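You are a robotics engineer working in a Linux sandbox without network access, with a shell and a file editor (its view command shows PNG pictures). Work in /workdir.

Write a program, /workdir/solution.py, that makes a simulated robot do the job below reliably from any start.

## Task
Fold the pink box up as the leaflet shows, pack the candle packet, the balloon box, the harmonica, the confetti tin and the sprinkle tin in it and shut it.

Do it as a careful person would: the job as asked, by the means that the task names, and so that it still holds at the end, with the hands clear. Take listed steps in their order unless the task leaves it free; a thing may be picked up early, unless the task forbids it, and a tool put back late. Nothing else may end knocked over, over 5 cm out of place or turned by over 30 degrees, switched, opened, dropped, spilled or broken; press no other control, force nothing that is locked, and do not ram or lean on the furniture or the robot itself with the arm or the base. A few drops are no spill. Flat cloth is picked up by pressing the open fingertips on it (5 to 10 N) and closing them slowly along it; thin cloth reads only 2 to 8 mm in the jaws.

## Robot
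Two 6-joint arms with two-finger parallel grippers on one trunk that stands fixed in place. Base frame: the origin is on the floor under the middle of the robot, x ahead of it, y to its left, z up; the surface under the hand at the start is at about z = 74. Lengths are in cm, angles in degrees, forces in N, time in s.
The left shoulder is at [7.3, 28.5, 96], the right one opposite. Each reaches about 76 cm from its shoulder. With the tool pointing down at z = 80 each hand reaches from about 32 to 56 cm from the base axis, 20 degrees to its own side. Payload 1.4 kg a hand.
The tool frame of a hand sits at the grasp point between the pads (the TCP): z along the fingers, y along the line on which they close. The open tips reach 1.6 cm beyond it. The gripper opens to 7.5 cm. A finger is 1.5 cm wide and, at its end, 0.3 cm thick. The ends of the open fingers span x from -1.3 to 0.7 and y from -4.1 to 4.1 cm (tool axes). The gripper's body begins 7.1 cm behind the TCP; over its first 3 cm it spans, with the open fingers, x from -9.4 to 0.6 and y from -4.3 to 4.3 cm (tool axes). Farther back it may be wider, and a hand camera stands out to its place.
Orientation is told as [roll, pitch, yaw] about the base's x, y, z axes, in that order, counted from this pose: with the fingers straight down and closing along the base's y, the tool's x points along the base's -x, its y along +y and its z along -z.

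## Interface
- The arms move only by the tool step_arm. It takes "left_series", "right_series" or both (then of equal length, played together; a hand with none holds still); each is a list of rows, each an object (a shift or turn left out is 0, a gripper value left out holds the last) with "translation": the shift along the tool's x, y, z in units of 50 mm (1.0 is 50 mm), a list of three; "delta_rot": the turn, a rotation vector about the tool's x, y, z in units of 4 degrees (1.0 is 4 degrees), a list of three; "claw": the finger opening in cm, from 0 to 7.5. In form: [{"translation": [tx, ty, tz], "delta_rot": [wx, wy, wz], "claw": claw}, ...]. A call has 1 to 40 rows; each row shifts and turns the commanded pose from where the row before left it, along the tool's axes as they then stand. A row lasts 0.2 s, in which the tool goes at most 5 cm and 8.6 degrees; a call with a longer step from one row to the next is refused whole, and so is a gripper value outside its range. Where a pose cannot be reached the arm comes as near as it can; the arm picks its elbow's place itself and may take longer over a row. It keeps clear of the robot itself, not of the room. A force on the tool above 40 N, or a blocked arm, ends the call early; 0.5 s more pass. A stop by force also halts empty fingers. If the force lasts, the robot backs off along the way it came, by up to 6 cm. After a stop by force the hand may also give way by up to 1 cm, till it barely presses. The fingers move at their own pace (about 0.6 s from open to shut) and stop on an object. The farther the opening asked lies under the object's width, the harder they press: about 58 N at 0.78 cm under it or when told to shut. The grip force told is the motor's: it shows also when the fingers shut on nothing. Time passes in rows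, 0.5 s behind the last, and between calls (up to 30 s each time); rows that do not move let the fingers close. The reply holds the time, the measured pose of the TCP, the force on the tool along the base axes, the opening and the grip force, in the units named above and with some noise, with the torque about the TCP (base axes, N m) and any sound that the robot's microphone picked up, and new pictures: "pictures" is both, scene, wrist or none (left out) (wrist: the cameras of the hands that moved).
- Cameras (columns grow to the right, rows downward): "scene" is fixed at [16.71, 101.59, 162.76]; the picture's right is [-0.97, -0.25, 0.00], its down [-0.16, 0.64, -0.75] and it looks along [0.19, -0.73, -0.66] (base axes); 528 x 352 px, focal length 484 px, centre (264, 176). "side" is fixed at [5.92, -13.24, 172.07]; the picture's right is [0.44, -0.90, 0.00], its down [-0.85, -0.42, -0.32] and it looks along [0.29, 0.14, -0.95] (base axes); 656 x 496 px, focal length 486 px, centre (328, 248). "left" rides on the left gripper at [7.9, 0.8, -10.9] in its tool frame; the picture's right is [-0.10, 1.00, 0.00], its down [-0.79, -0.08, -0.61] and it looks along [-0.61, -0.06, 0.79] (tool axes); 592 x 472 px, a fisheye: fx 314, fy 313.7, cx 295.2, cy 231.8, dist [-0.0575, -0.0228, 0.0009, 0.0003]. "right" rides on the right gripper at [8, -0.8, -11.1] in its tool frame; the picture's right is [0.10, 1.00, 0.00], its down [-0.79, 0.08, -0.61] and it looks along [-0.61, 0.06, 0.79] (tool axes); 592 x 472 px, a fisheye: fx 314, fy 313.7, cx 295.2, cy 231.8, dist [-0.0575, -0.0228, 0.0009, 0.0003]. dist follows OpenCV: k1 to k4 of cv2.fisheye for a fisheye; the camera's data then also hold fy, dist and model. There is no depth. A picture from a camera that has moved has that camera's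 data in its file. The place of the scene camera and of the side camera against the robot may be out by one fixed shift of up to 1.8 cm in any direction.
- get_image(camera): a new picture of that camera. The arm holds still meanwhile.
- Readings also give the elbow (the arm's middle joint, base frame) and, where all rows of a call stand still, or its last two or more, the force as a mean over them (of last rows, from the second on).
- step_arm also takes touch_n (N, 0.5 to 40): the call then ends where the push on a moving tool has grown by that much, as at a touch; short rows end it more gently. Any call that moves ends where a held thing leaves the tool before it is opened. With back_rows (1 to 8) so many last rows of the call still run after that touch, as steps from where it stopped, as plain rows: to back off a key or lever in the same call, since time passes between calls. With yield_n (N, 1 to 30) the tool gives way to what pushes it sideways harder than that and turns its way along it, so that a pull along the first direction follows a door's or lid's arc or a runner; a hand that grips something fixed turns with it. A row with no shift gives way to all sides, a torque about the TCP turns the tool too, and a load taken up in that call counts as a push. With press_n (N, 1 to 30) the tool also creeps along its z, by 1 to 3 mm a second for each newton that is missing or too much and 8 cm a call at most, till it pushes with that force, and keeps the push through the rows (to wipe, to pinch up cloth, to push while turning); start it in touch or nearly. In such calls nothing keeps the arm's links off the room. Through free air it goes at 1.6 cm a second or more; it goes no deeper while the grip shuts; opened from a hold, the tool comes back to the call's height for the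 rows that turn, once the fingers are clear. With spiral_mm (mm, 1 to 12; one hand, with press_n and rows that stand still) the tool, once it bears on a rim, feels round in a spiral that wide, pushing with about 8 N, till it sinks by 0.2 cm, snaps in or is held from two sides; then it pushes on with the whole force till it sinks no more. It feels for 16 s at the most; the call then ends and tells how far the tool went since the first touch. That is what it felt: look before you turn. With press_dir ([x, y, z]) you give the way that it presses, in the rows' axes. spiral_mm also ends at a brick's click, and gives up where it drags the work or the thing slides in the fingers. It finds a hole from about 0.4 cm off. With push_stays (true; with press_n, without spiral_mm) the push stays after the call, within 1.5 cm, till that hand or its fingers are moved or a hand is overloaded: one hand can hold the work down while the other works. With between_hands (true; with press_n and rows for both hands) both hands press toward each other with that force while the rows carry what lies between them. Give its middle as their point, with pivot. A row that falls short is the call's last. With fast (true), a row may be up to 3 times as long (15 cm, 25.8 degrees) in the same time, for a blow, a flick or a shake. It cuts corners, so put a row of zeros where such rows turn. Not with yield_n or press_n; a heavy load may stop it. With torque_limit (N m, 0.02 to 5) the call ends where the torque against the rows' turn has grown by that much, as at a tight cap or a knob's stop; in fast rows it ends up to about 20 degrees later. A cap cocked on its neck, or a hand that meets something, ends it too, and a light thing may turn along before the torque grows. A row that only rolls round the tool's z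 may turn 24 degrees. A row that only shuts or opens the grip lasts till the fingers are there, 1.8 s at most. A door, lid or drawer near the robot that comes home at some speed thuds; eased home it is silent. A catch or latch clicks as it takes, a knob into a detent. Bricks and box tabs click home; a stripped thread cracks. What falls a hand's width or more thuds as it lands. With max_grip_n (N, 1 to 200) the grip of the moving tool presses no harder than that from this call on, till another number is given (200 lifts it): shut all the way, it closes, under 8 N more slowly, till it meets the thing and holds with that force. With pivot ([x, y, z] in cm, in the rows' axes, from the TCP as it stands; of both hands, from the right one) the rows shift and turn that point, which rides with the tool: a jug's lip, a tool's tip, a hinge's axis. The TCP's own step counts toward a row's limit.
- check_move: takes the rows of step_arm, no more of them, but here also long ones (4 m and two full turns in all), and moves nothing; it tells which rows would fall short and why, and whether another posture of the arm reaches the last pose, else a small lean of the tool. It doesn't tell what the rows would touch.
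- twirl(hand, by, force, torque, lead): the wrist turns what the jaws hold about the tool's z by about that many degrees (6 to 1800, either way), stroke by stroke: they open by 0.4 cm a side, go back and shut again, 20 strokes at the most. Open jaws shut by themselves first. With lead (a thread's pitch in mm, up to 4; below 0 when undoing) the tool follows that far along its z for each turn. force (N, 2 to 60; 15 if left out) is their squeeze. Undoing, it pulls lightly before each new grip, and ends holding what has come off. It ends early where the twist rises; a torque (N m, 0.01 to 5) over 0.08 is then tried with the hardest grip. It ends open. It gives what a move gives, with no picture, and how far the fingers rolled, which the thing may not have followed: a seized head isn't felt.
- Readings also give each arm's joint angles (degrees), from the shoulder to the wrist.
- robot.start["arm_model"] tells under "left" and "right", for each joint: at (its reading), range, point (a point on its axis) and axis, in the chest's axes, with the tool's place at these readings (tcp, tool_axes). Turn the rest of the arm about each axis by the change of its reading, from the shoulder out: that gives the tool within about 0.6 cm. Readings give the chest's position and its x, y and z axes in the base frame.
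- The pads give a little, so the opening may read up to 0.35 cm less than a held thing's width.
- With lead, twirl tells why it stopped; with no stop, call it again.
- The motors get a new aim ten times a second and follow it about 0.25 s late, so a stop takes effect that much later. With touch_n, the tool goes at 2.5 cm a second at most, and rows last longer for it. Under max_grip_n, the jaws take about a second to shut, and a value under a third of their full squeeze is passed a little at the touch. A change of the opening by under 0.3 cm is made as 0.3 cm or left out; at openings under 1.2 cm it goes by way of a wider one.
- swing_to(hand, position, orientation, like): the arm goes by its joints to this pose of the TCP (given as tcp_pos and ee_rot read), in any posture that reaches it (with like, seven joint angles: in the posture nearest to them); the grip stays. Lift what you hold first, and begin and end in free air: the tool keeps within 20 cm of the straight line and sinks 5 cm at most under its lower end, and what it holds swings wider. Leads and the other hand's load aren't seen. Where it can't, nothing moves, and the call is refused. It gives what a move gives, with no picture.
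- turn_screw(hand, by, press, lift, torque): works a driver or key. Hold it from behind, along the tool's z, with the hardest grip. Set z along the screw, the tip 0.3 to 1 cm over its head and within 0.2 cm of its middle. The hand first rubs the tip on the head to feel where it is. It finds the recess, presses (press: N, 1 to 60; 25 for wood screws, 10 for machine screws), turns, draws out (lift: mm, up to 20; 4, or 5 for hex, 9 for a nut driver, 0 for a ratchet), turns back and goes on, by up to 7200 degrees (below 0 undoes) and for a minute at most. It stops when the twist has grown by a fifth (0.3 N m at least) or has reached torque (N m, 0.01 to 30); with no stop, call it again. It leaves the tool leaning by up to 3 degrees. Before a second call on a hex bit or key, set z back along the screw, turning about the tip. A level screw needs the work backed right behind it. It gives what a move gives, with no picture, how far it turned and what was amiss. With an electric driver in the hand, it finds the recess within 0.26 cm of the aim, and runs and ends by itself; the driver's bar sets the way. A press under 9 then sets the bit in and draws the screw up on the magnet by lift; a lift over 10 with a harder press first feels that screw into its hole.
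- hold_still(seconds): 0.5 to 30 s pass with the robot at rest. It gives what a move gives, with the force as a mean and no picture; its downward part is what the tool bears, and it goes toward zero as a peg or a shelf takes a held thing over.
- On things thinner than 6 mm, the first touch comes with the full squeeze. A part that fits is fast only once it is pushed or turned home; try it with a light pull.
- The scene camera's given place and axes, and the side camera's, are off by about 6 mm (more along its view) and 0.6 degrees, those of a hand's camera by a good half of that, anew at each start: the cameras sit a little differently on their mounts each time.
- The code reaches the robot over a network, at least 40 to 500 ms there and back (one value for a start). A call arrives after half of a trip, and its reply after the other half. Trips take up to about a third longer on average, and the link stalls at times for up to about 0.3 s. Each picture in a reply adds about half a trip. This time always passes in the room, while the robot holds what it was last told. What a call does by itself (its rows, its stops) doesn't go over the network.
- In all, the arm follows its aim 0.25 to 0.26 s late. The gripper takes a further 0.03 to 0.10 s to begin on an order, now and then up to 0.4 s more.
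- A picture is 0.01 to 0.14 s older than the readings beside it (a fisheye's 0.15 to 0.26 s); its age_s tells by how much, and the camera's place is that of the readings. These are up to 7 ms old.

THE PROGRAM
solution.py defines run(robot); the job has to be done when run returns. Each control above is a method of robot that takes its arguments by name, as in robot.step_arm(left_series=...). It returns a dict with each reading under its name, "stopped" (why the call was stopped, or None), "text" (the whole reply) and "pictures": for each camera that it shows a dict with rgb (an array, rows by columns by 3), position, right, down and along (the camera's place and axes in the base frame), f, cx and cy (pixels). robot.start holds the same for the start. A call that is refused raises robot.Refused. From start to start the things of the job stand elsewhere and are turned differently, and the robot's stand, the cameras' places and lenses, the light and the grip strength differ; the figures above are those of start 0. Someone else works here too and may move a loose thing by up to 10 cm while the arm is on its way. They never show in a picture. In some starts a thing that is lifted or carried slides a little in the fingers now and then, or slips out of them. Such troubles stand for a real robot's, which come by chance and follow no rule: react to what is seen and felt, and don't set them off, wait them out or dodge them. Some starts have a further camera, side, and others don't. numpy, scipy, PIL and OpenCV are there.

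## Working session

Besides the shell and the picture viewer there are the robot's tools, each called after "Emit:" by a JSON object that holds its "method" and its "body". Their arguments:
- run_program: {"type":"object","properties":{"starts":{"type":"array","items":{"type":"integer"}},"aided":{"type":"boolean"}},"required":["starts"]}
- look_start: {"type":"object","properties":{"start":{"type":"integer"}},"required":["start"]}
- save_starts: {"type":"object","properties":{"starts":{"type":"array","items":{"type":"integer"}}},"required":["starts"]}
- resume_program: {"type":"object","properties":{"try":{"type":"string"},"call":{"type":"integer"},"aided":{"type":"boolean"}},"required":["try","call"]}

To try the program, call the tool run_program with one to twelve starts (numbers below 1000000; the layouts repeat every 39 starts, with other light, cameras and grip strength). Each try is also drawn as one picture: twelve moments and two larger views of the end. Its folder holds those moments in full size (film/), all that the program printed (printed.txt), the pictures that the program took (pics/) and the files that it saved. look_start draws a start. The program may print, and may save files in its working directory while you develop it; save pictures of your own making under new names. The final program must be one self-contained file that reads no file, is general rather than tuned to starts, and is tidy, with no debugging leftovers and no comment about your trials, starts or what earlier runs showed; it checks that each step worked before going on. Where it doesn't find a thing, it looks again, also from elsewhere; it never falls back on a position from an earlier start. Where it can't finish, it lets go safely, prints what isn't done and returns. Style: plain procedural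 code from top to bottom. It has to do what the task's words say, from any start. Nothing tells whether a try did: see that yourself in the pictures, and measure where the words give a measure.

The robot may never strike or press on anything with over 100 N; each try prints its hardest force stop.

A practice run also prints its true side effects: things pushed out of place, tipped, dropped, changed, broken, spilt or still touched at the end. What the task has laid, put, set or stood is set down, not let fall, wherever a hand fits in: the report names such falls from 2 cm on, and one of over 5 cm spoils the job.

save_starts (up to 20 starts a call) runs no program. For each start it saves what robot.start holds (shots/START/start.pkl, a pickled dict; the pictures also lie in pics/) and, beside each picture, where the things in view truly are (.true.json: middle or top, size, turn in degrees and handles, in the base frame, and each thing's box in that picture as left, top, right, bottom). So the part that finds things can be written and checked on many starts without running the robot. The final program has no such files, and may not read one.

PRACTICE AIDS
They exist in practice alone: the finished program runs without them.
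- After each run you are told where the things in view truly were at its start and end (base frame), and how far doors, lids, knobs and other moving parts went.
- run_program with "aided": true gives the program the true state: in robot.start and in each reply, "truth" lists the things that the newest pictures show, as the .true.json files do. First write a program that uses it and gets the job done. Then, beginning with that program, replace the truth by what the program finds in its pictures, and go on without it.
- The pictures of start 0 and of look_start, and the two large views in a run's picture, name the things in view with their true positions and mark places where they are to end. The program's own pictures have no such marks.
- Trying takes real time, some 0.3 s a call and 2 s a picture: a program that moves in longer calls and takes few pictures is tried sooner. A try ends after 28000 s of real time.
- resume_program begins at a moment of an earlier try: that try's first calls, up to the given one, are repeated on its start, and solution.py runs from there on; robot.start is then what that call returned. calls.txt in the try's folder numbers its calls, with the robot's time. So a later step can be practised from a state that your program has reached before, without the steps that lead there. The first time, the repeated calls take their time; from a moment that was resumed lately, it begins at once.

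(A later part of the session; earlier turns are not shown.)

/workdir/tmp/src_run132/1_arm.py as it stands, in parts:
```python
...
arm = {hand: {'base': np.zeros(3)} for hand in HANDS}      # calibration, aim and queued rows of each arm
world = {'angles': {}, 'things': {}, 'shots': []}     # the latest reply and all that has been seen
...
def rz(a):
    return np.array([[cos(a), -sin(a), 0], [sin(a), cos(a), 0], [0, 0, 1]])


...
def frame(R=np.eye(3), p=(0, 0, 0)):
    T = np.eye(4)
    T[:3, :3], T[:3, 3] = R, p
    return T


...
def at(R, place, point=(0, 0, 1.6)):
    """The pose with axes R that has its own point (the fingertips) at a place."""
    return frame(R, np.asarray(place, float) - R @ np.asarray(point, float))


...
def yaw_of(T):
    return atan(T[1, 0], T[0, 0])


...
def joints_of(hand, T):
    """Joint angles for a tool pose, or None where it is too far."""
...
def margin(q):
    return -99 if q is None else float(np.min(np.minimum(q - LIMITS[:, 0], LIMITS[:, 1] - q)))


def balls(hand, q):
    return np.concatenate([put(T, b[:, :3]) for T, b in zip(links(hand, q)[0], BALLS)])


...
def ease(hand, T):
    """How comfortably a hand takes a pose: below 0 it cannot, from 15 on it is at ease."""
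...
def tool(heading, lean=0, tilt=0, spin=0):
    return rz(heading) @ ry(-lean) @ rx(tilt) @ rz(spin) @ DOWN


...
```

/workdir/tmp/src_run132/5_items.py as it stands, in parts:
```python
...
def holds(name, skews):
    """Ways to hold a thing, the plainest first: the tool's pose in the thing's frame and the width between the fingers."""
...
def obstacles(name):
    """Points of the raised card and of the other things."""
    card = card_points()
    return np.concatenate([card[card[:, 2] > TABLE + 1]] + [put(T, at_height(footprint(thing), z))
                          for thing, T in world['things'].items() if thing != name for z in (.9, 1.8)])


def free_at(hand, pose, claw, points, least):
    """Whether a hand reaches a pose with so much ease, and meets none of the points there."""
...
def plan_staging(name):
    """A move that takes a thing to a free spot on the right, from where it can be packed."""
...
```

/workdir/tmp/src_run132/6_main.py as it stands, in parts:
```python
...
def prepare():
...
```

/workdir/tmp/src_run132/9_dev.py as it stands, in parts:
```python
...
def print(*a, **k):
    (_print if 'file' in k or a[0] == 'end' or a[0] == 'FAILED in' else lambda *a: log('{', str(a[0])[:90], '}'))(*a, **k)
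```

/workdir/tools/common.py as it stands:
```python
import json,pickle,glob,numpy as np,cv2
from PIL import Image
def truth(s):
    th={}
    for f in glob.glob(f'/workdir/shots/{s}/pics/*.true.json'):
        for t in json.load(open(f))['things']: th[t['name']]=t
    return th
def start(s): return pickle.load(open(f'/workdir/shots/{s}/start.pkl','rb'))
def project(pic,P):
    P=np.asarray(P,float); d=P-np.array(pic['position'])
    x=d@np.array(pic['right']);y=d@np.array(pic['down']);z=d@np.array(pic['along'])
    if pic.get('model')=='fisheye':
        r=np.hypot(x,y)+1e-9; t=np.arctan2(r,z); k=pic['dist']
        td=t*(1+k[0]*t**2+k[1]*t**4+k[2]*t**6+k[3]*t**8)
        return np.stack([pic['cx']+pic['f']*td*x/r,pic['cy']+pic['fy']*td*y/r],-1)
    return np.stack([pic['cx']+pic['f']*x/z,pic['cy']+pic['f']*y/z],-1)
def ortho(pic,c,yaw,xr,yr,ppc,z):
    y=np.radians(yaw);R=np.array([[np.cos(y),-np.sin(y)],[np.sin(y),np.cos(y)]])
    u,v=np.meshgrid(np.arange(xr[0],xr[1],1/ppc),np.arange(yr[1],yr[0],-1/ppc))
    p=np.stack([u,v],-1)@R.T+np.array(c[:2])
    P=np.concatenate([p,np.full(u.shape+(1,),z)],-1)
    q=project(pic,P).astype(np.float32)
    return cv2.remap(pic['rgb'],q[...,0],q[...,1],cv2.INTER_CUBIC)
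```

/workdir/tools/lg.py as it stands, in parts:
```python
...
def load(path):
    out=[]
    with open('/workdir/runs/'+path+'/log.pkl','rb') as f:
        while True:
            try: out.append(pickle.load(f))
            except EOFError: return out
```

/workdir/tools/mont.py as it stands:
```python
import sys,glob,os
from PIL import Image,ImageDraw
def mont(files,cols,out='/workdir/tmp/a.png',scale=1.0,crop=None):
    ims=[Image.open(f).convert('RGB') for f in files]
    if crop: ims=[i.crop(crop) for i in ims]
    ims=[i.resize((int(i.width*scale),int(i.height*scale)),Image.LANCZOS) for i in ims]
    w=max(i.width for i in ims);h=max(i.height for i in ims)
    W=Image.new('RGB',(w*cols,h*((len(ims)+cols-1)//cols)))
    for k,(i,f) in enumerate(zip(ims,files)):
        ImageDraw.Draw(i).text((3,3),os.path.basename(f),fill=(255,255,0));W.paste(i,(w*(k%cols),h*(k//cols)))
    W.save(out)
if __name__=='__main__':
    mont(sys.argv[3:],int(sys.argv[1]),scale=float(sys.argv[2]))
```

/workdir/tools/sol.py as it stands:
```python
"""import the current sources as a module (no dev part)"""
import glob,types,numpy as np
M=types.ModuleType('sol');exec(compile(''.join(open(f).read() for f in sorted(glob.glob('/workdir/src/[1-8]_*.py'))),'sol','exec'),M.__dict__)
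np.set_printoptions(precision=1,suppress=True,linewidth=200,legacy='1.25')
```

```bash
cd /workdir && cat src/3_see.py
```

```text
# ---------------------------------------------------------------- seeing

SEEN_TIPS = np.array([[.62, -3.9, 1.55], [.62, 3.9, 1.55]])
DOUBT = (1, 1, .2, .6, .6, 3)        # how far the camera may be from where it is thought to be, against the box
MIDWAY = np.array([0, 20, 95, 65, 90, 0.])      # a posture in which the fingers are read about right
USUAL_ERROR = (0, 0, .6, 0, 0, 0, 0, .15, 0, 0, 0, 0, 0, 0, -.2)      # joints, camera's place and axes, shoulder's place
ERROR_SPREAD = (.5, .5, .5, 2.5, 2, 2.5, .22, .22, .55, .3, .3, .3, .2, .2, .2)
TEAL = np.array([.77, 1., .955])
AROUND = np.array([(cos(a), sin(a)) for a in np.arange(0, 360, 11.25)])
MAP_CORNER, MAP_SIZE = np.array([10., -48.]), (72, 110)


def project(picture, camera, points):
    x, y, z = np.moveaxis(put(inv(camera), points), -1, 0)
    if picture.get('model') == 'fisheye':
        radius = np.hypot(x, y) + 1e-9
        t = np.minimum(np.arctan2(radius, z), 1.45)
        scale = t * np.polyval([*picture['dist'][::-1], 1], t * t) / radius
    else:
        scale = 1 / np.maximum(z, 1e-3)
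    return np.stack([picture['cx'] + picture['f'] * x * scale,
                     picture['cy'] + picture.get('fy', picture['f']) * y * scale], -1)


def camera_of(picture):
    u, _, v = np.linalg.svd(np.array([picture['right'], picture['down'], picture['along']], float).T)
    return frame(u @ v, picture['position'])


def eye(hand):
    return where(hand) @ arm[hand]['mount']


def coloured(picture, hand):
    """Adds to a picture how pink it is and its hues: red and blue against green, and the brightness against the table's."""
    smooth = cv2.GaussianBlur(picture['rgb'].astype(np.float32), (0, 0), .8) + 4
    teal = (smooth[..., 1] > 1.13 * smooth[..., 0]) & (smooth[..., 1] > 45)
    if teal.mean() > .08:
        arm[hand]['white'] = np.median(smooth[teal], 0) / TEAL
    red, green, blue = np.moveaxis(smooth / arm[hand].get('white', 110), -1, 0)
    picture = {**picture, 'pink': 110 * (red - green), 'teal': teal.astype(np.float32),
               'hues': np.dstack([np.log(red / green), np.log(blue / green), (red + green + blue) / 3]).astype(np.float32)}
    picture['clear'] = clear_view(picture, hand)
    rosy = np.minimum(picture['hues'][..., 0] - .19, picture['hues'][..., 1] + .13)
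    picture['evidence'] = np.clip(rosy / .08, -1, 1) * picture['clear']
    picture['soft'] = cv2.GaussianBlur(picture['evidence'], (0, 0), 3)
    return picture


def take(hand):
    return coloured(robot.get_image(camera=hand)['pictures'][hand], hand)


def from_above(picture, camera, image, z, step):
    """An image of a picture laid onto the level z; its rows run along x and its columns along y."""
    x, y = np.meshgrid(*(np.arange(a, a + size, step) for a, size in zip(MAP_CORNER, MAP_SIZE)), indexing='ij')
    pixels = project(picture, camera, np.dstack([x, y, np.full(x.shape, z)])).astype(np.float32)
    return cv2.remap(image, pixels, None, cv2.INTER_LINEAR)


def clear_view(picture, hand):
    """Where a picture shows the scene, and not the robot's hands or the dark round the lens."""
    rows, columns = np.indices(picture['pink'].shape)
    mask = (np.hypot(columns - picture['cx'], rows - picture['cy']) < 285).astype(np.uint8)
    finger = np.array([(.65, 0, 1.8), (.65, .35, 1.7), (.65, 2.7, -5.6), (.65, 2.3, -7.8), (-4.3, 0, -4.8)]) + [0, opening(hand) / 2, 0]
    body = np.array([(.65, 0, -6.2), (.65, 4.2, -6.2), (.65, 4.2, -9.3), (.65, 2.3, -11.5), (.65, -2.3, -11.5)])
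    parts = [put(where(hand), part * [1, side, 1]) for part in (finger, body) for side in (1, -1)]
    tips = [(-.5, side * (opening(other(hand)) / 2 + y), z) for side in (1, -1) for y, z in ((.3, .5), (1, -2), (1.5, -5))]
    ball = np.concatenate([np.roll(at_height(AROUND, 0), k, 1) for k in range(3)])
    for centre, radius in zip(np.r_[balls(other(hand), true_joints(other(hand))), put(where(other(hand)), tips)],
                              np.r_[RADII + .6, [1.3, 2.2, 3.2] * 2]):
        if put(inv(eye(hand)), centre)[2] > radius / 2:
            parts.append(centre + radius * ball)
    for part in parts:
        cv2.fillPoly(mask, [cv2.convexHull(project(picture, eye(hand), part).astype(np.int32))], 0)
    return cv2.erode(mask, np.ones((7, 7), np.uint8))


def draw(picture, camera, angles):
    """The model as a camera in the box's frame sees it: where it is pink, and the pixels and visibility of its strips."""
    poses = np.array(list(folded(angles).values()))
    corners = placed(poses, STRIPS, OWNER)
    pixels, middle = project(picture, camera, corners), corners.mean(1)
    facing = (np.einsum('nij,nj->ni', poses[OWNER, :3, :3], FACING) * (camera[:3, 3] - middle)).sum(1) > 0
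    visible = ~(TUCKED & (angles.get('inner', 0) > 80))
    mask, fixed = np.zeros(picture['pink'].shape, np.uint8), np.round(16 * pixels).astype(np.int32)
    for k, T in enumerate(poses):
        viewer, local = put(inv(T), camera[:3, 3]), put(inv(T), middle)
        share = (THICK / 2 - viewer[2]) / (local[:, 2] - viewer[2] + 1e-9)
        visible &= (share < 0) | (share > .985) | (panel_at(viewer + share[:, None] * (local - viewer)) != k)
        for corner in (0, 3):
            cv2.fillPoly(mask, [fixed[(OWNER == k) & (FACING[:, 2] == 0), corner]], 1, shift=4)
    for strip in fixed[CUT & facing & visible]:
        cv2.fillConvexPoly(mask, strip, 0, shift=4)
    return mask, pixels, visible


def expected_edges(picture, camera, angles):
    """The model's borders between pink and not pink in clear view: flat points, their panels, pixels and normals."""
    mask, pixels, visible = draw(picture, camera, angles)
    points, owner = np.r_[STRIPS[:, :2].mean(1), STRIPS[:, 2:].mean(1)], np.r_[OWNER, OWNER]
    ends = np.r_[pixels[:, :2], pixels[:, 2:]]
    pixels, tangent = ends.mean(1), ends[:, 1] - ends[:, 0]
    length = np.linalg.norm(tangent, axis=1)
    normal = tangent[:, ::-1] * [1, -1] / (length[:, None] + 1e-9)
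    ahead, behind = (sample(mask, pixels + d * normal, 0) for d in (1.6, -1.6))
    normal[ahead > behind] *= -1
    good = (ahead != behind) & (sample(mask, pixels + 3.2 * normal, 0) == 0) & (sample(picture['clear'], pixels, 0) > 0)
    good &= np.r_[visible, visible] & (length > 2)
    return points[good], owner[good], pixels[good], normal[good]


def sample(image, pixels, order=1):
    return map_coordinates(image, [pixels[..., 1], pixels[..., 0]], order=order)


def find_edges(picture, camera, angles, width):
    """The expected borders that the picture shows within width pixels, as they are found there, and how many were expected."""
    points, owner, pixels, normal = expected_edges(picture, camera, angles)
    steps = np.arange(-width - 3, width + 3.01, .5)
    across = pixels[:, None] + steps[None, :, None] * normal[:, None]
    value, sure = sample(picture['pink'], across), sample(picture['evidence'], across)
    drop = (value[:, :-4] - value[:, 4:])[:, 3:-3]
    edge = (sure[:, :-10] > -.25) & (np.minimum(sure[:, 8:-2], sure[:, 10:]) < -.1) & (drop > 5)
    edge[:, 1:-1] &= (drop[:, 1:-1] >= drop[:, :-2]) & (drop[:, 1:-1] >= drop[:, 2:])
    rank = (edge * np.minimum(drop, 15) / (1 + (steps[5:-5] / width) ** 2))[:, 1:-1]
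    i, k = np.arange(len(points)), rank.argmax(1) + 1
    bend = np.minimum(drop[i, k - 1] - 2 * drop[i, k] + drop[i, k + 1], -1e-3)
    offset = steps[k + 5] + .5 * np.clip(.5 * (drop[i, k - 1] - drop[i, k + 1]) / bend, -1, 1)
    good = rank.max(1, initial=0) > 0
    return (points[good], owner[good], (pixels + offset[:, None] * normal)[good], normal[good]), len(points)


def misfit(picture, camera, angles, found):
    points, owner, pixels, normal = found
    return ((project(picture, camera, placed(np.array(list(folded(angles).values())), points, owner)) - pixels) * normal).sum(1)


def fit_edges(picture, camera, angles, loose, widths, doubt):
    """Lays the model's borders on the picture's by moving the camera and the loose creases, each as far as it is in doubt.

    Returns the camera, the angles, the borders found, and how many of the expected ones fit and do not fit.
    """
    def state(x):
        R = rz(x[5]) @ turn([*x[3:5], 0]) @ camera[:3, :3]
        return frame(R, camera[:3, 3] + x[:3]), {**angles, **{name: angles.get(name, 0.) + by for name, by in zip(loose, x[6:])}}

    doubt = np.r_[doubt, list(loose.values())]
    x = np.zeros(len(doubt))
    for width in widths:
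        found, expected = find_edges(picture, *state(x), width)
        error = misfit(picture, *state(x), found)
        slopes = np.array([misfit(picture, *state(x + by), found) - error for by in np.eye(len(x)) / 50]).T * 50
        step = np.zeros(len(x))
        for _ in range(8):
            weight = 1 / (1 + ((error + slopes @ step) / max(1, width / 3)) ** 2) / max(3, width)
            step = -np.linalg.solve(slopes.T * weight @ slopes + np.diag(doubt ** -2.), slopes.T * weight @ error + x / doubt ** 2)
        x = x + step
    hits = np.sum(np.abs(error + slopes @ step) < 1.5)
    return *state(x), found, hits, expected - hits


def agreement(picture, camera, angles):
    return float(picture['evidence'][draw(picture, camera, angles)[0] > 0].sum())


def slide(picture, camera, angles, reach):
    """The camera's pose after a search for how far the box has slid and turned."""
    points, owner, _, normal = (part[::3] for part in expected_edges(picture, camera, angles))
    points = placed(np.array(list(folded(angles).values())), points, owner)
    steps = np.arange(-reach, reach + .1, .4)
    shifts, fits = np.array([(x, y, 0) for x in steps for y in steps]), []
    for yaw in 3.5 * steps:
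        pixels = project(picture, camera, points @ rz(yaw).T + shifts[:, None])
        score = np.minimum(sample(picture['soft'], pixels - 5 * normal, 0), -sample(picture['soft'], pixels + 5 * normal, 0)).clip(0).sum(1)
        score -= np.hypot(np.linalg.norm(shifts, axis=1), yaw / 4)
        fits.append((score.max(), inv(frame(rz(yaw), shifts[score.argmax()])) @ camera))
    return max(fits, key=lambda fit: fit[0])[1]


def scan(picture, camera, angles, names):
    """The angles, with those of one or two creases set as they agree best with the picture."""
    trials = [dict(zip(names, values)) for values in product(np.arange(0, 121, 4. * len(names)), repeat=len(names))]
    return {**angles, **max(trials, key=lambda trial: agreement(picture, camera, {**angles, **trial})
                            - 2 * sum(abs(a - angle(name)) for name, a in trial.items()))}


def fit_box(picture, camera, names, or_else):
    """Camera and angles, when the named creases may have been folded to any angle, and the counts of borders that fit and do not."""
    def add_fit(camera, angles, widths):
        camera, angles, _, hits, misses = fit_edges(picture, camera, angles, loose, widths, DOUBT)
        changes = {name: abs(a - angle(name)) for name, a in angles.items()}
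        surprise = .1 * sum(changes.pop(name) for name in names) + 15 * any(by > 20 for by in changes.values())
        fits.append((hits - .7 * misses + .02 * agreement(picture, camera, angles) - surprise, camera, angles))

    def best():
        return max(fits, key=lambda fit: fit[0])[1:]

    loose = {name: 20 if name in names else .3 if name in LOCKED and angle('inner') > 80 else 3
             for name in PANELS if name in names or abs(angle(name)) > 4}
    states, guesses, fits = [{**world['angles'], **angles} for angles in ({}, *or_else)], [], []
    if names:
        guesses = [scan(picture, camera, world['angles'], names[:2])] + [{**world['angles'], names[0]: a} for a in range(8, 100, 15)]
    for angles in states + guesses:
        add_fit(slide(picture, camera, angles, 3.2), angles, (8, 5, 3))
    for name in names:
        add_fit(best()[0], scan(picture, *best(), [name]), (5, 3, 3))
    for angles in states:
        add_fit(best()[0], angles, (5, 3, 3))
    camera, angles, _, hits, misses = fit_edges(picture, *best(), loose, (3, 3), DOUBT)
    return camera, angles, hits, misses


def look(hand, *names, or_else=()):
    """Finds anew where the box is and how far the named creases are folded; or_else lists other states that it may be in.

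    Where the picture is not as expected, the hand looks again from higher up and searches more widely. Returns the picture.
    """
    send()
    names, claw = ['top' if name == 'hood' else name for name in names], arm[hand]['claw']
    for again, least in enumerate((1.2, 1., .7)):
        if again:
            go(hand, above(hand, arm[hand]['aim'], 5), claw=7.5)
            send(rest=2)
        picture, boxes = take(hand), [world['box']]
        if again:
            boxes.append(match_box(picture, eye(hand), world['box'], range(-40, 41, 4))[1])
        camera, angles, hits, misses = max((fit_box(picture, inv(box) @ eye(hand), names, or_else) for box in boxes),
                                           key=lambda fit: fit[2] - .7 * fit[3])
        if hits > max(35, least * misses):
            break
    else:
        raise Trouble('the box does not look as it should')
    if again:
        go(hand, claw=claw, rows=3)
    tips, box = put(where(hand), [0, 0, 1.6]), eye(hand) @ inv(camera)
    box = at(rz(yaw_of(box)), tips, put(inv(box), tips))
    world.update(box=frame(box[:3, :3], [*box[:2, 3], TABLE]), angles=angles)
    return picture


def review(hand, *names, or_else=()):
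    """Looks at the whole box from above."""
    place = put(world['box'], [0, -2, 17])
    poses = [at(tool(bearing(hand, place), lean), place) for lean in range(0, 60, 4)]
    hover(hand, next((T for T in poses if ease(hand, T) > 6), poses[-1]), 7.5, height=0)
    wait(hand)
    return look(hand, *names, or_else=or_else)


def tip_pixels(picture, hand):
    """Where the tips of the open fingers show in their own camera."""
    bright, tips = cv2.GaussianBlur(picture['rgb'].astype(np.float32).max(2), (0, 0), .7), []
    for x, y in np.round(project(picture, arm[hand]['given mount'], SEEN_TIPS)).astype(int):
        patch = cv2.resize(bright[y - 24:y + 40, x - 32:x + 32], None, fx=4, fy=4, interpolation=cv2.INTER_CUBIC)
        dark = patch < (np.percentile(patch[200:], 15) + np.median(patch[:120])) / 2
        count, labels, stats, _ = cv2.connectedComponentsWithStats(dark.astype(np.uint8))
        if count < 2:
            return None
        v, u = np.nonzero(labels == 1 + stats[1:, 4].argmax())
        top = v < v.min() + 12
        tips.append([x - 32.5 + (u[top].mean() + .5) / 4, y - 24.5 + (v[top].mean() + .5) / 4])
    return np.array(tips)


def calibrate():
    """Fits the arms' errors, the cameras' mounts and the box's places to all survey pictures, bar one at odds with the rest."""
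    def unpack(x):
        arms = {}
        for hand, part in zip(HANDS, x[:30].reshape(2, 15)):
            base = part[12:] + (pose_of(hand, MIDWAY) - pose_of(hand, MIDWAY + part[:6]))[:3, 3]
            arms[hand] = part[:6], base, arm[hand]['given mount'] @ frame(turn(part[9:12]), part[6:9])
        return arms, [T @ frame(rz(yaw), [dx, dy, 0]) for T, (dx, dy, yaw) in zip(world['places'], x[30:].reshape(-1, 3))]

    def errors(x, shots):
        arms, places = unpack(x)
        parts = [(x[:30] - np.tile(USUAL_ERROR, 2)) / np.tile(ERROR_SPREAD, 2), x[30:] / 10]
        for hand in HANDS:
            if arm[hand]['tips']:
                parts.append((project(arm[hand]['lens'], arms[hand][2], SEEN_TIPS) - np.median(arm[hand]['tips'], 0)).ravel() / .7)
        for hand, place, q, points, pixels, normal in shots:
            offset, base, mount = arms[hand]
            camera = inv(places[place]) @ shift(pose_told(hand, q + offset), base) @ mount
            parts.append(((project(arm[hand]['lens'], camera, points) - pixels) * normal).sum(1) / 8)
        return np.concatenate(parts)

    def fit(shots):
        return least_squares(errors, np.zeros(30 + 3 * len(world['places'])), args=(shots,), ftol=1e-4)

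    shots = world['shots']
    best = fit(shots)
    if best.cost > 25 + 5 * len(shots) and len(shots) > 2:
        best = min((fit(shots[:k] + shots[k + 1:]) for k in range(len(shots))), key=lambda fit: fit.cost)
    arms, world['places'] = unpack(best.x)
    world['box'] = world['places'][-1]
    for hand in HANDS:
        a = arm[hand]
        q = joints_of(hand, a['aim']) - a['offset']
        a['offset'], a['base'], a['mount'] = arms[hand]
        a['aim'] = pose_of(hand, q + a['offset'])


VIEWS = [(2, 3, 14, 0, 0, 0), (0, 0, 9, 10, 25, 55), (3, 8, 10, 30, -25, -55),
         (0, -5, 8, 0, -25, 50), (2, 2, 9, 35, 20, -20), (-3, 3, 9, 5, 10, -65)]


def add_shot(hand, picture, q):
    """Lays the model on a picture taken at the joint readings q and calibrates with it; tells whether it fitted."""
    camera = inv(world['box']) @ pose_of(hand, q + arm[hand]['offset']) @ arm[hand]['mount']
    loose = {name: 2 for name in PANELS if abs(angle(name)) > 4}
    for rise, tilt in product((0, -2, 2), ((0, 0, 0), (4, 0, 0), (-4, 0, 0), (0, 4, 0), (0, -4, 0))):
        guess = slide(picture, frame(turn(tilt) @ camera[:3, :3], camera[:3, 3] + [0, 0, rise]), world['angles'], 4.)
        _, angles, (points, owner, pixels, normal), hits, misses = fit_edges(picture, guess, world['angles'], loose,
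                                                                             (20, 14, 8, 5, 3, 3), (1.5, 1.5, 1.5, 3, 3, 3))
        if hits > max(70, 2 * misses):
            points = placed(np.array(list(folded(angles).values())), points, owner)
            world['shots'].append((hand, len(world['places']) - 1, q, points[::2], pixels[::2], normal[::2]))
            calibrate()
            return True
    return False


def survey(hand, views=VIEWS):
    """Pictures the box from several postures and calibrates the arm on it; where too few pictures serve, also from higher up."""
    for higher in (0, 4, 8):
        for x, y, z, lean, tilt, spin in views:
            place = put(world['box'], [x, y, z + higher])
            out = (place - shoulder(hand)) * [1, 1, 0]
            place -= out * (1 - np.clip(np.linalg.norm(out), 28, 50 - higher) / np.linalg.norm(out))
            poses = [frame(tool(bearing(hand, place), more, tilt, spin), place) for more in range(lean, 60, 5)]
            pose = next((T for T in poses if ease(hand, T) > 6), None)
            if pose is None:
                continue
            route(hand, pose, 7.5)
            send(rest=2)
            picture = take(hand)
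            tips = tip_pixels(picture, hand)
            if tips is not None:
                arm[hand]['tips'].append(tips)
            add_shot(hand, picture, true_joints(hand) - arm[hand]['offset'])
        if sum(shot[0] == hand for shot in world['shots']) >= 4:
            break
    aside(hand)
    if sum(shot[0] == hand for shot in world['shots']) < 3:
        raise Trouble(f'the {hand} hand has not seen enough of the blank')


def overview(hand, x, y, lean):
    """A picture from high above a place."""
    place = np.array([x, y, TABLE + 19])
    poses = [at(tool(bearing(hand, place), more), place) for more in range(lean, 60, 4)]
    route(hand, next((T for T in poses if ease(hand, T) > 3), poses[0]), 7.5)
    send(rest=2)
    return take(hand)


def match_box(picture, camera, box, turns):
    """Lays the model, turned by each of some angles, over the picture; returns how well it fits at best and where."""
    step, half, fits = .5, 56, []
    seen = np.pad(from_above(picture, camera, picture['evidence'], TABLE, step), half)
    poses = folded(world['angles'])
    for by in turns:
        T, model = box @ frame(rz(by)), np.zeros((2 * half + 1, 2 * half + 1), np.uint8)
        for name, panel in PANELS.items():
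            rays = put(T @ poses[name], at_height(panel[3], THICK)) - camera[:3, 3]
            shadow = camera[:2, 3] + rays[:, :2] * (TABLE - camera[2, 3]) / np.minimum(rays[:, 2:], -3)
            cv2.fillPoly(model, [np.round((shadow - box[:2, 3]) / step + half).astype(np.int32)[:, ::-1]], 1)
        rim = cv2.dilate(model, np.ones((13, 13), np.uint8)) - model
        score = cv2.matchTemplate(seen, model.astype(np.float32) - rim, cv2.TM_CCORR) / (model.sum() + rim.sum())
        cell = np.unravel_index(score.argmax(), score.shape)
        fits.append((score.max(), frame(T[:3, :3], [*(MAP_CORNER + step * np.array(cell)), TABLE])))
    return max(fits, key=lambda fit: fit[0])


def find_blank():
    """Finds the flat blank roughly, and again from right above it."""
    box = frame(p=[44, 20, TABLE])
    for x, y in ((32, 20), (30, 32), (42, 5), (45, 35)):
        score, box = match_box(overview('left', x, y, 15), eye('left'), frame(p=box[:3, 3]), range(-80, 81, 4))
        if score > .3:
            picture = overview('left', max(25, box[0, 3] - 12), box[1, 3] + 4, 15)
            score, box = match_box(picture, eye('left'), frame(p=box[:3, 3]), range(-80, 81, 2))
        if score > .55:
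            world.update(box=box, places=[box])
            return
    raise Unfinished('finding the blank')


def begin():
    world.update(now=robot.start, heard='')
    for hand in HANDS:
        picture = robot.start['pictures'][hand]
        mount = inv(pose_told(hand, read_joints(hand))) @ camera_of(picture)
        arm[hand].update({'offset': np.zeros(6), 'way': np.zeros(6), 'claw': opening(hand), 'mount': mount, 'given mount': mount,
                          'tips': [], 'lens': {key: value for key, value in picture.items() if key != 'rgb'}})
    for hand in HANDS:
        sync(hand)
```

```bash
cd /workdir && ls runs/132_start69 runs/132_start69/pics | head -60; cat runs/132_start69/printed.txt; cat tmp/t5.py; cat src/9_dev.py | head -180; cat tools/build.py
```

```text
runs/132_start69:
calls.txt
film
film.png
pics
printed.txt
solution.py

runs/132_start69/pics:
000_left.json
000_left.png
000_right.json
000_right.png
000_scene.json
000_scene.png
000_side.json
000_side.png
004_left.json
004_left.png
007_left.json
007_left.png
011_left.json
011_left.png
013_left.json
013_left.png
016_left.json
016_left.png
019_left.json
019_left.png
022_left.json
022_left.png
024_left.json
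024_left.png
029_right.json
029_right.png
031_right.json
031_right.png
035_right.json
035_right.png
038_right.json
038_right.png
040_right.json
040_right.png
045_right.json
045_right.png
048_right.json
048_right.png
050_right.json
050_right.png
054_left.json
054_left.png
057_left.json
057_left.png
061_right.json
061_right.png
071_right.json
071_right.png
074_right.json
074_right.png
086_right.json
clearing the table: there is no way to take the sprinkle tin
clearing the table: there is no way to take the sprinkle tin
clearing the table: there is no way to take the sprinkle tin
clearing the table: there is no way to take the sprinkle tin
clearing the table: there is no way to take the sprinkle tin
clearing the table: there is no way to take the sprinkle tin
Not done: clearing the table
import sys,glob,pickle,time;sys.path.insert(0,'/workdir/tools')
from sol import *
import common
from multiprocessing import Pool
ck={}
for f in sorted(glob.glob('runs/1[23]?_*/prepare.ck')): ck[int(f.split('start')[1].split('/')[0])%39]=f
def one(s):
    a,w,n=pickle.load(open(ck.get(s,'runs/131_start64/prepare.ck'),'rb'));M.arm.update(a);M.world.update(w);o=[]
    if s not in ck:
        t=common.truth(s);b=t['pink box'];M.world['box']=M.frame(M.rz(b['yaw']),[*b['centre'][:2],74])
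        M.world['things']={k:M.frame(M.rz(t[k]['yaw']),[*t[k]['centre'][:2],74]) for k in M.THINGS if k in t}
    for name,T in M.world['things'].items():
        p=M.plan_staging(name)
        if p is None: o.append((name,T[:2,3],None));continue
        hand,hold,width,end=p;S=T@hold;q=M.joints_of(hand,S)
        if M.trunk_room(hand,q)<2.4 or M.ease(hand,S)<6 or hand=='left': o.append((name,T[:2,3],hand,round(M.trunk_room(hand,q),1),round(M.ease(hand,S),1)))
    return s,s in ck,o
with Pool(2) as P:
    for r in P.map(one,range(39)):
        if r[2] or not r[1]: print(*r)


# ================================================================ DEV ONLY
import pickle, os, time, traceback
np.set_printoptions(precision=1, suppress=True, linewidth=200, legacy='1.25')
NAME = {'sideL': 'left side', 'sideR': 'right side', 'front earL': 'left front ear', 'front earR': 'right front ear', 'back earL': 'left back ear',
        'back earR': 'right back ear', 'front': 'front wall', 'top': 'wall top', 'inner': 'inner wall', 'back': 'back wall', 'lid': 'lid',
        'flap': 'lid flap', 'wingL': 'left lid wing', 'wingR': 'right lid wing'}
SHORT = {n: n.replace('front ear', 'fe').replace('back ear', 'be').replace('side', 's').replace('wing', 'w').replace('front', 'fr').replace('inner', 'in') for n in NAME}


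class Rec:
    def __init__(s, r):
        s.angles = {}; s.r, s.start, s.Refused, s.n, s.f, s.truth = r, r.start, r.Refused, 0, open('log.pkl', 'wb'), r.start.get('truth')

    def note(s, *what):
        pickle.dump(what, s.f); s.f.flush()

    def __getattr__(s, name):
        def call(**k):
            rep = getattr(s.r, name)(**k); s.n += 1
            s.truth = rep.get('truth') or s.truth
            s.angles.update(true_angles())
            s.note('call', s.n, name, k, {a: b for a, b in rep.items() if a != 'pictures'})
            if rep.get('heard'): log(f"<{rep['heard']}>")
            if rep.get('stopped'): log(f"<STOP {s.n} {rep['stopped'][:70]}>")
            return rep
        return call


def log(*a):
    print(*a, end=' ', file=LOG, flush=True)


def truth():
    return {t['name'].replace('pink box ', ''): t for t in robot.truth or []}


def true_box():
    b = truth().get('pink box')
    return b and frame(rz(b['yaw']), [*b['centre'][:2], TABLE])


def true_angles():
    t = truth()
    return {n: t[m]['now'] for n, m in NAME.items() if m in t}


def snap(kind, hand, names, picture, **more):
    robot.note(kind, robot.n, hand, names, dict(eye=eye(hand), tool=where(hand), box=world['box'].copy(), angles=dict(world['angles']), claw=opening(hand),
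               other=where(other(hand)), other_claw=opening(other(hand)), gauge=world.get('gauge'), truth=robot.truth, lens=arm[hand]['lens'], step=world.get('step'), **more))


def true_look(hand, *names, **k):
    send()
    picture = take(hand); snap('look', hand, names, picture)
    if true_box() is not None:
        world['box'] = world['gauge'] @ true_box()
    world['angles'].update(robot.angles)
    names = [k for m in names for k in (('top',) if m == 'hood' else (m,))]; b = truth().get('pink box')
    log(f"[{robot.n}", *[f"{SHORT[k]}={true_angles()[k]:.0f}" if k in true_angles() else SHORT[k] + '?' for k in names],
        '?' if not b else '@%.0f,%.0f/%.0f' % (*b['centre'][:2], b['yaw']) + (f" tilt{b['tilt']}" if b['tilt'] > 1 else '') + ']')


_fit_box = fit_box
def fit_box(*a):
    r = _fit_box(*a); world['quality'] = r[2], r[3]; return r


_look, _take = look, take
def take(hand):
    picture = _take(hand)
    if 'looking' in world: snap('look', hand, world['looking'][0], picture, real=1, or_else=world['looking'][1])
    return picture


def look(hand, *names, or_else=()):
    world['looking'] = names, or_else; send(); n = robot.n
    try: picture = _look(hand, *names, or_else=or_else)
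    except Trouble: log('[LOST', *world['quality'], ']'); raise
    finally: del world['looking']
    world.setdefault('gauge', np.eye(4)); t = true_angles(); B = true_box(); names = [('top' if m == 'hood' else m) for m in names]; o = []
    for k in PANELS:
        off = k in t and abs(t[k] - angle(k)) > (3 if k in names else 9)
        if k in names or off: o.append(f'{SHORT[k]}={angle(k):.0f}' + (f'({t[k]:.0f})' if off else ''))
    e = 0 if B is None else np.linalg.norm((world['gauge'] @ B - world['box'])[:2, 3]); h, m = world['quality']
    place = '@%.0f,%.0f/%.0f' % (*world['box'][:2, 3], yaw_of(world['box']))
    o += [place] * (place != world.get('told')) + ['e%.1f' % e] * int(e > .55) + [f'q{h}/{m}'] * int(h < 2 * m) + ['again'] * (robot.n > n + 1); world['told'] = place
    if o: log(f'[{robot.n}', ' '.join(o) + ']')
    return picture


def true_find_blank():
    world['box'] = true_box(); world['places'] = [world['box']]
    x = world['box'][0, 3]; world['lane'] = float(max(min(x + 3, 40), 37, x - 10.5))


_calibrate = calibrate
def calibrate():
    _calibrate()
    if true_box() is not None: world['gauge'] = world['box'] @ inv(true_box())
    log('c')


_note_things = note_things
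def note_things(picture, hand):
    snap('things', hand, (), picture) if 'box' in world else None
    before = dict(world['things']); r = _note_things(picture, hand); t = truth()
    if world['step'] != 'prepare':
        log('(' + ' '.join(f"{n[:3]}" + ('' if n not in t else '%.1f' % np.linalg.norm(world['things'][n][:2, 3] - put(world.get('gauge', np.eye(4)), t[n]['centre'])[:2])) for n in r) + ')')
    return r


WATCHING = []
def traced(fn):
    def wrap(*a, **k):
        log(fn.__name__ + ('' if not a or not isinstance(a[0], str) else '(' + a[0] + ')'))
        on = fn.__name__ in WATCH
        if not DRY and not any(arm[h]['rows'] for h in HANDS) and fn.__name__ not in ('swing', 'recover'): save(f'{robot.n}_{fn.__name__}')
        if on: WATCHING.append(fn.__name__)
        try: r = fn(*a, **k)
        finally:
            if on: WATCHING.pop()
        if isinstance(r, float): log(f'>{r:.0f}')
        return r
    wrap.__name__ = fn.__name__
    return wrap


_send = send
def send(*a, **k):
    hands = [h for h in HANDS if arm[h]['rows']]
    if not (WATCHING and hands) or DRY: return _send(*a, **k)
    _send(*a, **k); h = hands[0]; robot.get_image(camera=SPY or h); t = true_angles(); b = truth().get('pink box'); n = world['now']
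    B = world['gauge'] @ true_box() if b else world['box']
    log(f"\n  <{robot.n}", *[f"{SHORT[k]}={t[k]:.0f}" for k in SHOW if k in t], '' if not b else '@%.1f,%.1f/%.0f t%d' % (*b['centre'][:2], b['yaw'], b['tilt']),
        h[0], put(inv(B) @ where(h), [0, 0, 1.6]), 'F', -np.round(B[:3, :3].T @ n[h + '_contact_force']), 'w%.1f>' % n[h + '_grip_width'])


for _n in 'shut_lid prise stroke carry sweep_ear anchor crease_front hold_front stand_near_side stand_far_side regrip_front lid_is_shut roll_hood squeeze_front catch_tabs press_home hold_side free_side tuck_ear lift_lid stand_lid push_lid recover swing move_thing scan_table hook_front'.split():
    if _n in globals(): globals()[_n] = traced(globals()[_n])


def save(name):
    pickle.dump((arm, {**world, 'now': {k: v for k, v in world['now'].items() if k != 'pictures'}}, robot.n), open(name + '.ck', 'wb'))


def restore(path):
    a, w, robot.n = pickle.load(open('/workdir/runs/' + path + '.ck', 'rb'))
    arm.update(a); world.update(w)
    for h in HANDS: arm[h].setdefault('base', np.zeros(3))
    if 'table' in world and 'near' not in world: world['near'], world['far'] = table_edges()
    if 'left_tcp_pos' in robot.start: world['now'] = robot.start


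def run(the_robot):
    global robot, LOG
    LOG = open('trace.txt', 'w'); robot = Rec(the_robot); steps = STEPS
    names = [s.__name__ for s in STEPS]
    if RESUME:
        restore(RESUME); tag = RESUME.split('/')[1]
        steps = STEPS[names.index(tag) + 1:] if tag in names else ([first] if 'first' in globals() else []) + STEPS[names.index(world['step']) + ('first' in globals()):]
    try:
        for step in steps:
            world['step'] = step.__name__; log(f'\n{step.__name__.upper()} {robot.n}:'); step(); send(); save(step.__name__)
            if step.__name__ == UNTIL: break
        print('end', robot.n, {SHORT[k]: round(v) for k, v in world['angles'].items()})
    except (Trouble, Unfinished) as why:
        log('\nFAILED', why, [f.name for f in traceback.extract_tb(why.__traceback__)][1:]); print('FAILED in', world['step'], robot.n, str(why)[:100])
        if not DRY: recover()
DRY = False
_print = print
def print(*a, **k):
    (_print if 'file' in k or a[0] == 'end' or a[0] == 'FAILED in' else lambda *a: log('{', str(a[0])[:90], '}'))(*a, **k)
"""build.py [final] [resume=RUN/STEP] [until=STEP] [true=look,find_blank] [extra=file]"""
import sys,glob
o=dict(a.split('=') if '=' in a else (a,1) for a in sys.argv[1:])
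s=''.join(open(f).read() for f in sorted(glob.glob('/workdir/src/[1-8]_*.py')))
if 'final' not in o:
    s+=open('/workdir/src/9_dev.py').read()+f"RESUME={o.get('resume')!r};UNTIL={o.get('until')!r};WATCH={o.get('watch','').split(',')!r};SPY={o.get('spy')!r};SHOW={o.get('show','front,top,inner,sideL,sideR').replace('_',' ').split(',')!r}\n"
    for n in filter(None,o.get('true','').split(',')): s+=f'{n}=true_{n}\n'
    if 'extra' in o: s+=open(o['extra']).read()
open('/workdir/solution.py','w').write(s)
```

```bash
cd /workdir && python tools/mont.py 2 1 runs/132_start69/pics/000_scene.png runs/132_start69/pics/000_side.png runs/132_start69/pics/054_left.png runs/132_start69/pics/057_left.png
```

```text
(no output)
```

View /workdir/tmp/a.png

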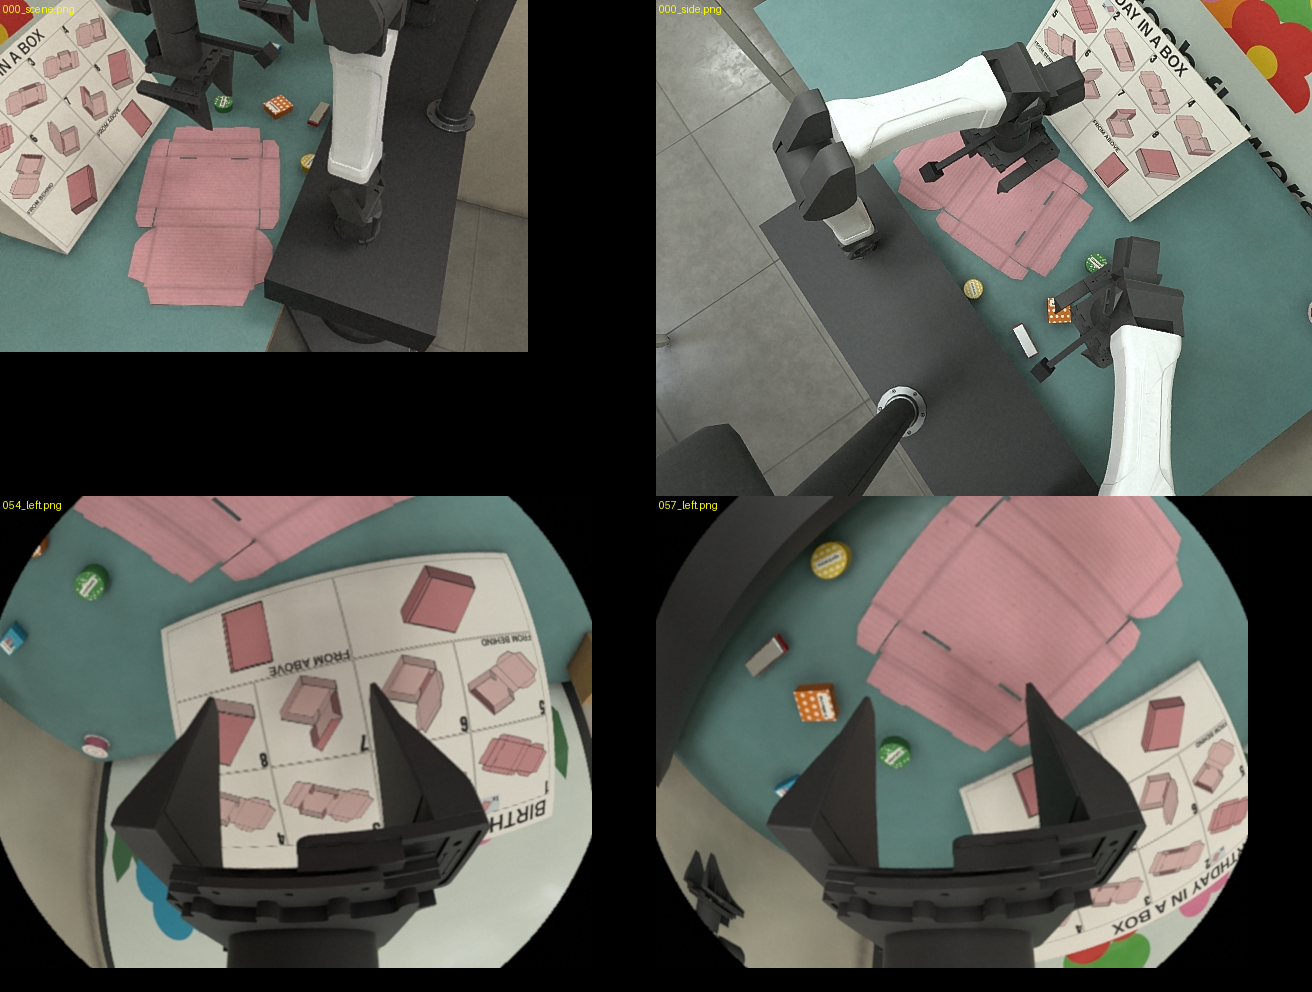

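```bash
cd /workdir && export OMP_NUM_THREADS=1 OPENBLAS_NUM_THREADS=1 && cat > tmp/t6.py <<'E'
import sys,glob,pickle,time;sys.path.insert(0,'/workdir/tools')
from sol import *
a,w,n=pickle.load(open('runs/131_start64/prepare.ck','rb'));M.arm.update(a);M.world.update(w)
T=M.frame(p=[18.4,11.1,74]);R=[]
for hand in M.HANDS:
  for hold,width in M.holds('sprinkle tin',(0,)):
    S=T@hold;q=M.joints_of(hand,S)
    if q is None or M.margin(q)<2 or q[2]<25: continue
    B=M.balls(hand,q-M.arm[hand]['offset'])-M.arm[hand]['base'];x,_,z=B.T
    x=x.copy();x[-4:-2]+=np.clip(2*(z[-4:-2]-86),0,6);r=x-M.RADII-17
    R.append((round(r[7:-2].min(),1),round(r[-2],1),round(r[-1],1),hand,round(M.yaw_of(S@M.frame(M.DOWN))),round(float(np.degrees(np.arccos(-S[2,2])))),round(M.margin(q)),z[-2:].round(1), 7+r[7:-2].argmin()))
R.sort(key=lambda r:-min(r[0],r[1]+1,r[2]+1))
for r in R[:25]: print(*r)
E
python tmp/t6.py
python - <<'E'
import json,numpy as np
# plate corners from two fixed cameras
def ray(f,u,v):
    c=json.load(open(f));d=np.array(c['along'])+np.array(c['right'])*(u-c['cx'])/c['f']+np.array(c['down'])*(v-c['cy'])/c['f'];return np.array(c['position']),d
s='/workdir/runs/132_start69/pics/000_scene.json';t='/workdir/runs/132_start69/pics/000_side.json'
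for z in (78,80,82,84,86,88):
    o=[]
    for f,u,v in ((s,265,283),(s,265,299),(t,852-656,168),(t,1040-656,410)):
        p,d=ray(f,u,v);o.append((p+d*(z-p[2])/d[2]).round(1)[:2])
    print(z,*o)
E
```

```text
6.2 4.4 2.9 right 0 33 10 [79.2 77.4] 18
5.4 4.2 2.8 right -15 33 29 [79.  77.3] 16
4.8 4.0 2.6 right 0 28 17 [79.4 77.5] 18
4.7 3.9 2.5 right -15 28 33 [79.3 77.3] 16
4.1 3.8 2.5 right -30 33 35 [78.9 77.1] 16
3.4 3.4 2.3 right -30 28 33 [79.2 77.2] 16
5.6 3.8 2.3 right 0 33 12 [79.1 77.4] 18
4.8 3.7 2.2 right -15 33 30 [79.  77.3] 16
5.0 3.6 2.1 left 0 33 38 [78.9 77.1] 18
4.6 3.4 2.0 left 15 33 46 [78.9 77.1] 17
4.4 3.4 2.0 left -15 33 33 [78.9 77.1] 16
4.2 3.4 2.0 right 0 28 18 [79.4 77.5] 18
4.2 3.3 2.0 right -15 28 33 [79.3 77.3] 16
3.5 3.2 2.0 right -30 33 34 [78.9 77.1] 16
3.7 3.2 1.9 left 0 28 43 [79.3 77.2] 18
3.6 3.1 1.8 left 15 28 50 [79.3 77.2] 18
3.7 3.1 1.8 left -15 28 38 [79.2 77.2] 16
3.2 3.0 1.8 left 30 33 45 [78.9 77.1] 17
3.1 3.0 1.8 left -30 33 28 [78.9 77.1] 16
2.9 2.9 1.8 right -30 28 32 [79.2 77.2] 16
2.6 2.6 1.6 left 30 28 42 [79.3 77.2] 17
2.5 2.6 1.6 left -30 28 34 [79.2 77.2] 16
4.4 3.0 1.5 left 0 33 39 [78.9 77.1] 18
4.0 2.9 1.4 left 15 33 47 [78.9 77.1] 17
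3.9 2.9 1.4 left -15 33 34 [78.9 77.1] 16
78 [17.5 39.1] [16.5 41.7] [13.2 46.3] [ 16.6 -15.9]
80 [17.2 40.1] [16.2 42.6] [13.3 45.5] [ 16.6 -15.5]
82 [16.8 41. ] [15.9 43.5] [13.4 44.6] [ 16.6 -15.1]
84 [16.5 41.9] [15.6 44.3] [13.5 43.8] [ 16.6 -14.7]
86 [16.1 42.9] [15.2 45.2] [13.6 42.9] [ 16.6 -14.3]
88 [15.8 43.8] [14.9 46. ] [13.7 42.1] [ 16.7 -13.9]
```

```bash
cd /workdir && export OMP_NUM_THREADS=1 OPENBLAS_NUM_THREADS=1 && cat > tmp/t6.py <<'E'
import sys,glob,pickle,time;sys.path.insert(0,'/workdir/tools')
from sol import *
import common
a,w,n=pickle.load(open('runs/131_start64/prepare.ck','rb'));M.arm.update(a);M.world.update(w)
print({k:(v['centre'][:2],v['yaw']) for k,v in common.truth(30).items() if k in M.THINGS})
M.world['box']=M.frame(M.rz(19),[35.7,21.6,74])
for x in (18.4,18,17.6):
  T=M.frame(p=[x,11.1,74]);M.world['things']={'sprinkle tin':T}
  pts=M.obstacles('sprinkle tin')
  for hand in M.HANDS:
   for least in (6,0):
    ok=[(round(M.yaw_of(T@h@M.frame(M.DOWN))),round(float(np.degrees(np.arccos(-h[2,2]))))) for h,wd in M.holds('sprinkle tin',(0,)) if M.free_at(hand,T@h,6,pts,least)]
    print(x,hand,least,ok)
  p=M.plan_staging('sprinkle tin');print(p and (p[0],p[3][:3,3]))
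for x in (26,30,34,38):
  print(x,[round(M.ease('right',M.at(M.tool(h,-28),[x,-24,74.7])),1) for h in (-60,-40,-20,0,20,40,60)])
E
python tmp/t6.py; tail -30 runs/132_start69/calls.txt | cut -c1-200
```

```text
{'candle packet': ([39.2, -20.7], -4.0), 'balloon box': ([30.2, -2.6], 147.0), 'harmonica': ([21.0, -3.6], 83.0), 'confetti tin': ([42.2, 0.7], 103.0), 'sprinkle tin': ([18.4, 11.1], -108.0)}
18.4 left 6 []
18.4 left 0 [(0, 28), (15, 28), (30, 28), (-30, 28), (-15, 28), (0, 33), (15, 33), (30, 33), (45, 33), (-45, 33), (-30, 33), (-15, 33), (0, 33), (15, 33), (-15, 33)]
18.4 right 6 [(0, 28), (-15, 28), (-30, 33), (-15, 33)]
18.4 right 0 [(165, 47), (165, 50), (150, 53), (0, 15), (15, 15), (30, 15), (-30, 15), (-15, 15), (165, 47), (150, 50), (165, 50), (0, 28), (150, 53), (-45, 28), (-30, 28), (-15, 28), (0, 33), (-45, 33), (-30, 33), (-15, 33), (0, 28), (-45, 28), (-30, 28), (-15, 28), (0, 33), (-45, 33), (-30, 33), (-15, 33)]
('right', array([ 34.5, -17.8,  76.2]))
18 left 6 []
18 left 0 [(0, 28), (15, 28), (-15, 28), (0, 33), (15, 33), (30, 33), (-30, 33), (-15, 33)]
18 right 6 []
18 right 0 [(165, 50), (150, 53), (30, 15), (165, 47), (150, 50), (165, 50), (0, 28), (150, 53), (-45, 28), (-30, 28), (-15, 28), (0, 33), (-45, 33), (-30, 33), (-15, 33), (0, 28), (-30, 28), (-15, 28), (0, 33), (-45, 33), (-30, 33), (-15, 33)]
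('right', array([ 38.8, -14.6,  75.8]))
17.6 left 6 []
17.6 left 0 []
17.6 right 6 []
17.6 right 0 [(165, 50), (165, 53), (165, 47), (165, 50), (0, 28), (150, 53), (-30, 28), (-15, 28), (0, 33), (-45, 33), (-30, 33), (-15, 33), (0, 33), (-15, 33)]
('right', array([ 36.8, -14.6,  75.8]))
26 [15, 15, 15, 15, 15, 15, 15]
30 [15, 15, 15, 15, 15, 15, 15]
34 [15, 15, 15, 15, 15, 15, 15]
38 [15, 15, 13.8, 8.8, 8.8, 13.7, 15]
80 205.9 s step_arm
81 207.1 s step_arm
82 209.1 s step_arm
83 212.6 s step_arm
84 212.8 s get_image
85 218.4 s step_arm
86 219.4 s swing_to
87 220.3 s swing_to
88 221.6 s step_arm
89 225.2 s step_arm
90 228.7 s swing_to
91 229.6 s swing_to
92 230.8 s step_arm
93 232.0 s step_arm
94 235.6 s swing_to
95 236.6 s swing_to
96 237.7 s step_arm
97 238.9 s step_arm
98 242.6 s swing_to
99 243.5 s swing_to
100 244.7 s step_arm
101 245.9 s step_arm
102 249.4 s swing_to
103 250.3 s swing_to
104 251.5 s step_arm
105 252.7 s step_arm
106 253.7 s swing_to
107 254.6 s swing_to
108 255.8 s step_arm
109 257.0 s step_arm
```

```bash
cd /workdir && ls runs/132_start54/pics/*right.png | tail -22 | xargs -n1 basename | tr '\n' ' '; cat runs/132_start54/printed.txt; python tools/mont.py 4 .62 $(ls runs/132_start54/pics/*right.png | awk -F/ '{n=substr($NF,1,3)+0; if(n>=490&&n<=585)print}')
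```

```text
272_right.png 278_right.png 281_right.png 294_right.png 452_right.png 500_right.png 502_right.png 513_right.png 515_right.png 525_right.png 527_right.png 537_right.png 539_right.png 550_right.png 552_right.png 564_right.png 567_right.png 570_right.png 571_right.png 573_right.png 586_right.png 620_right.png 
```

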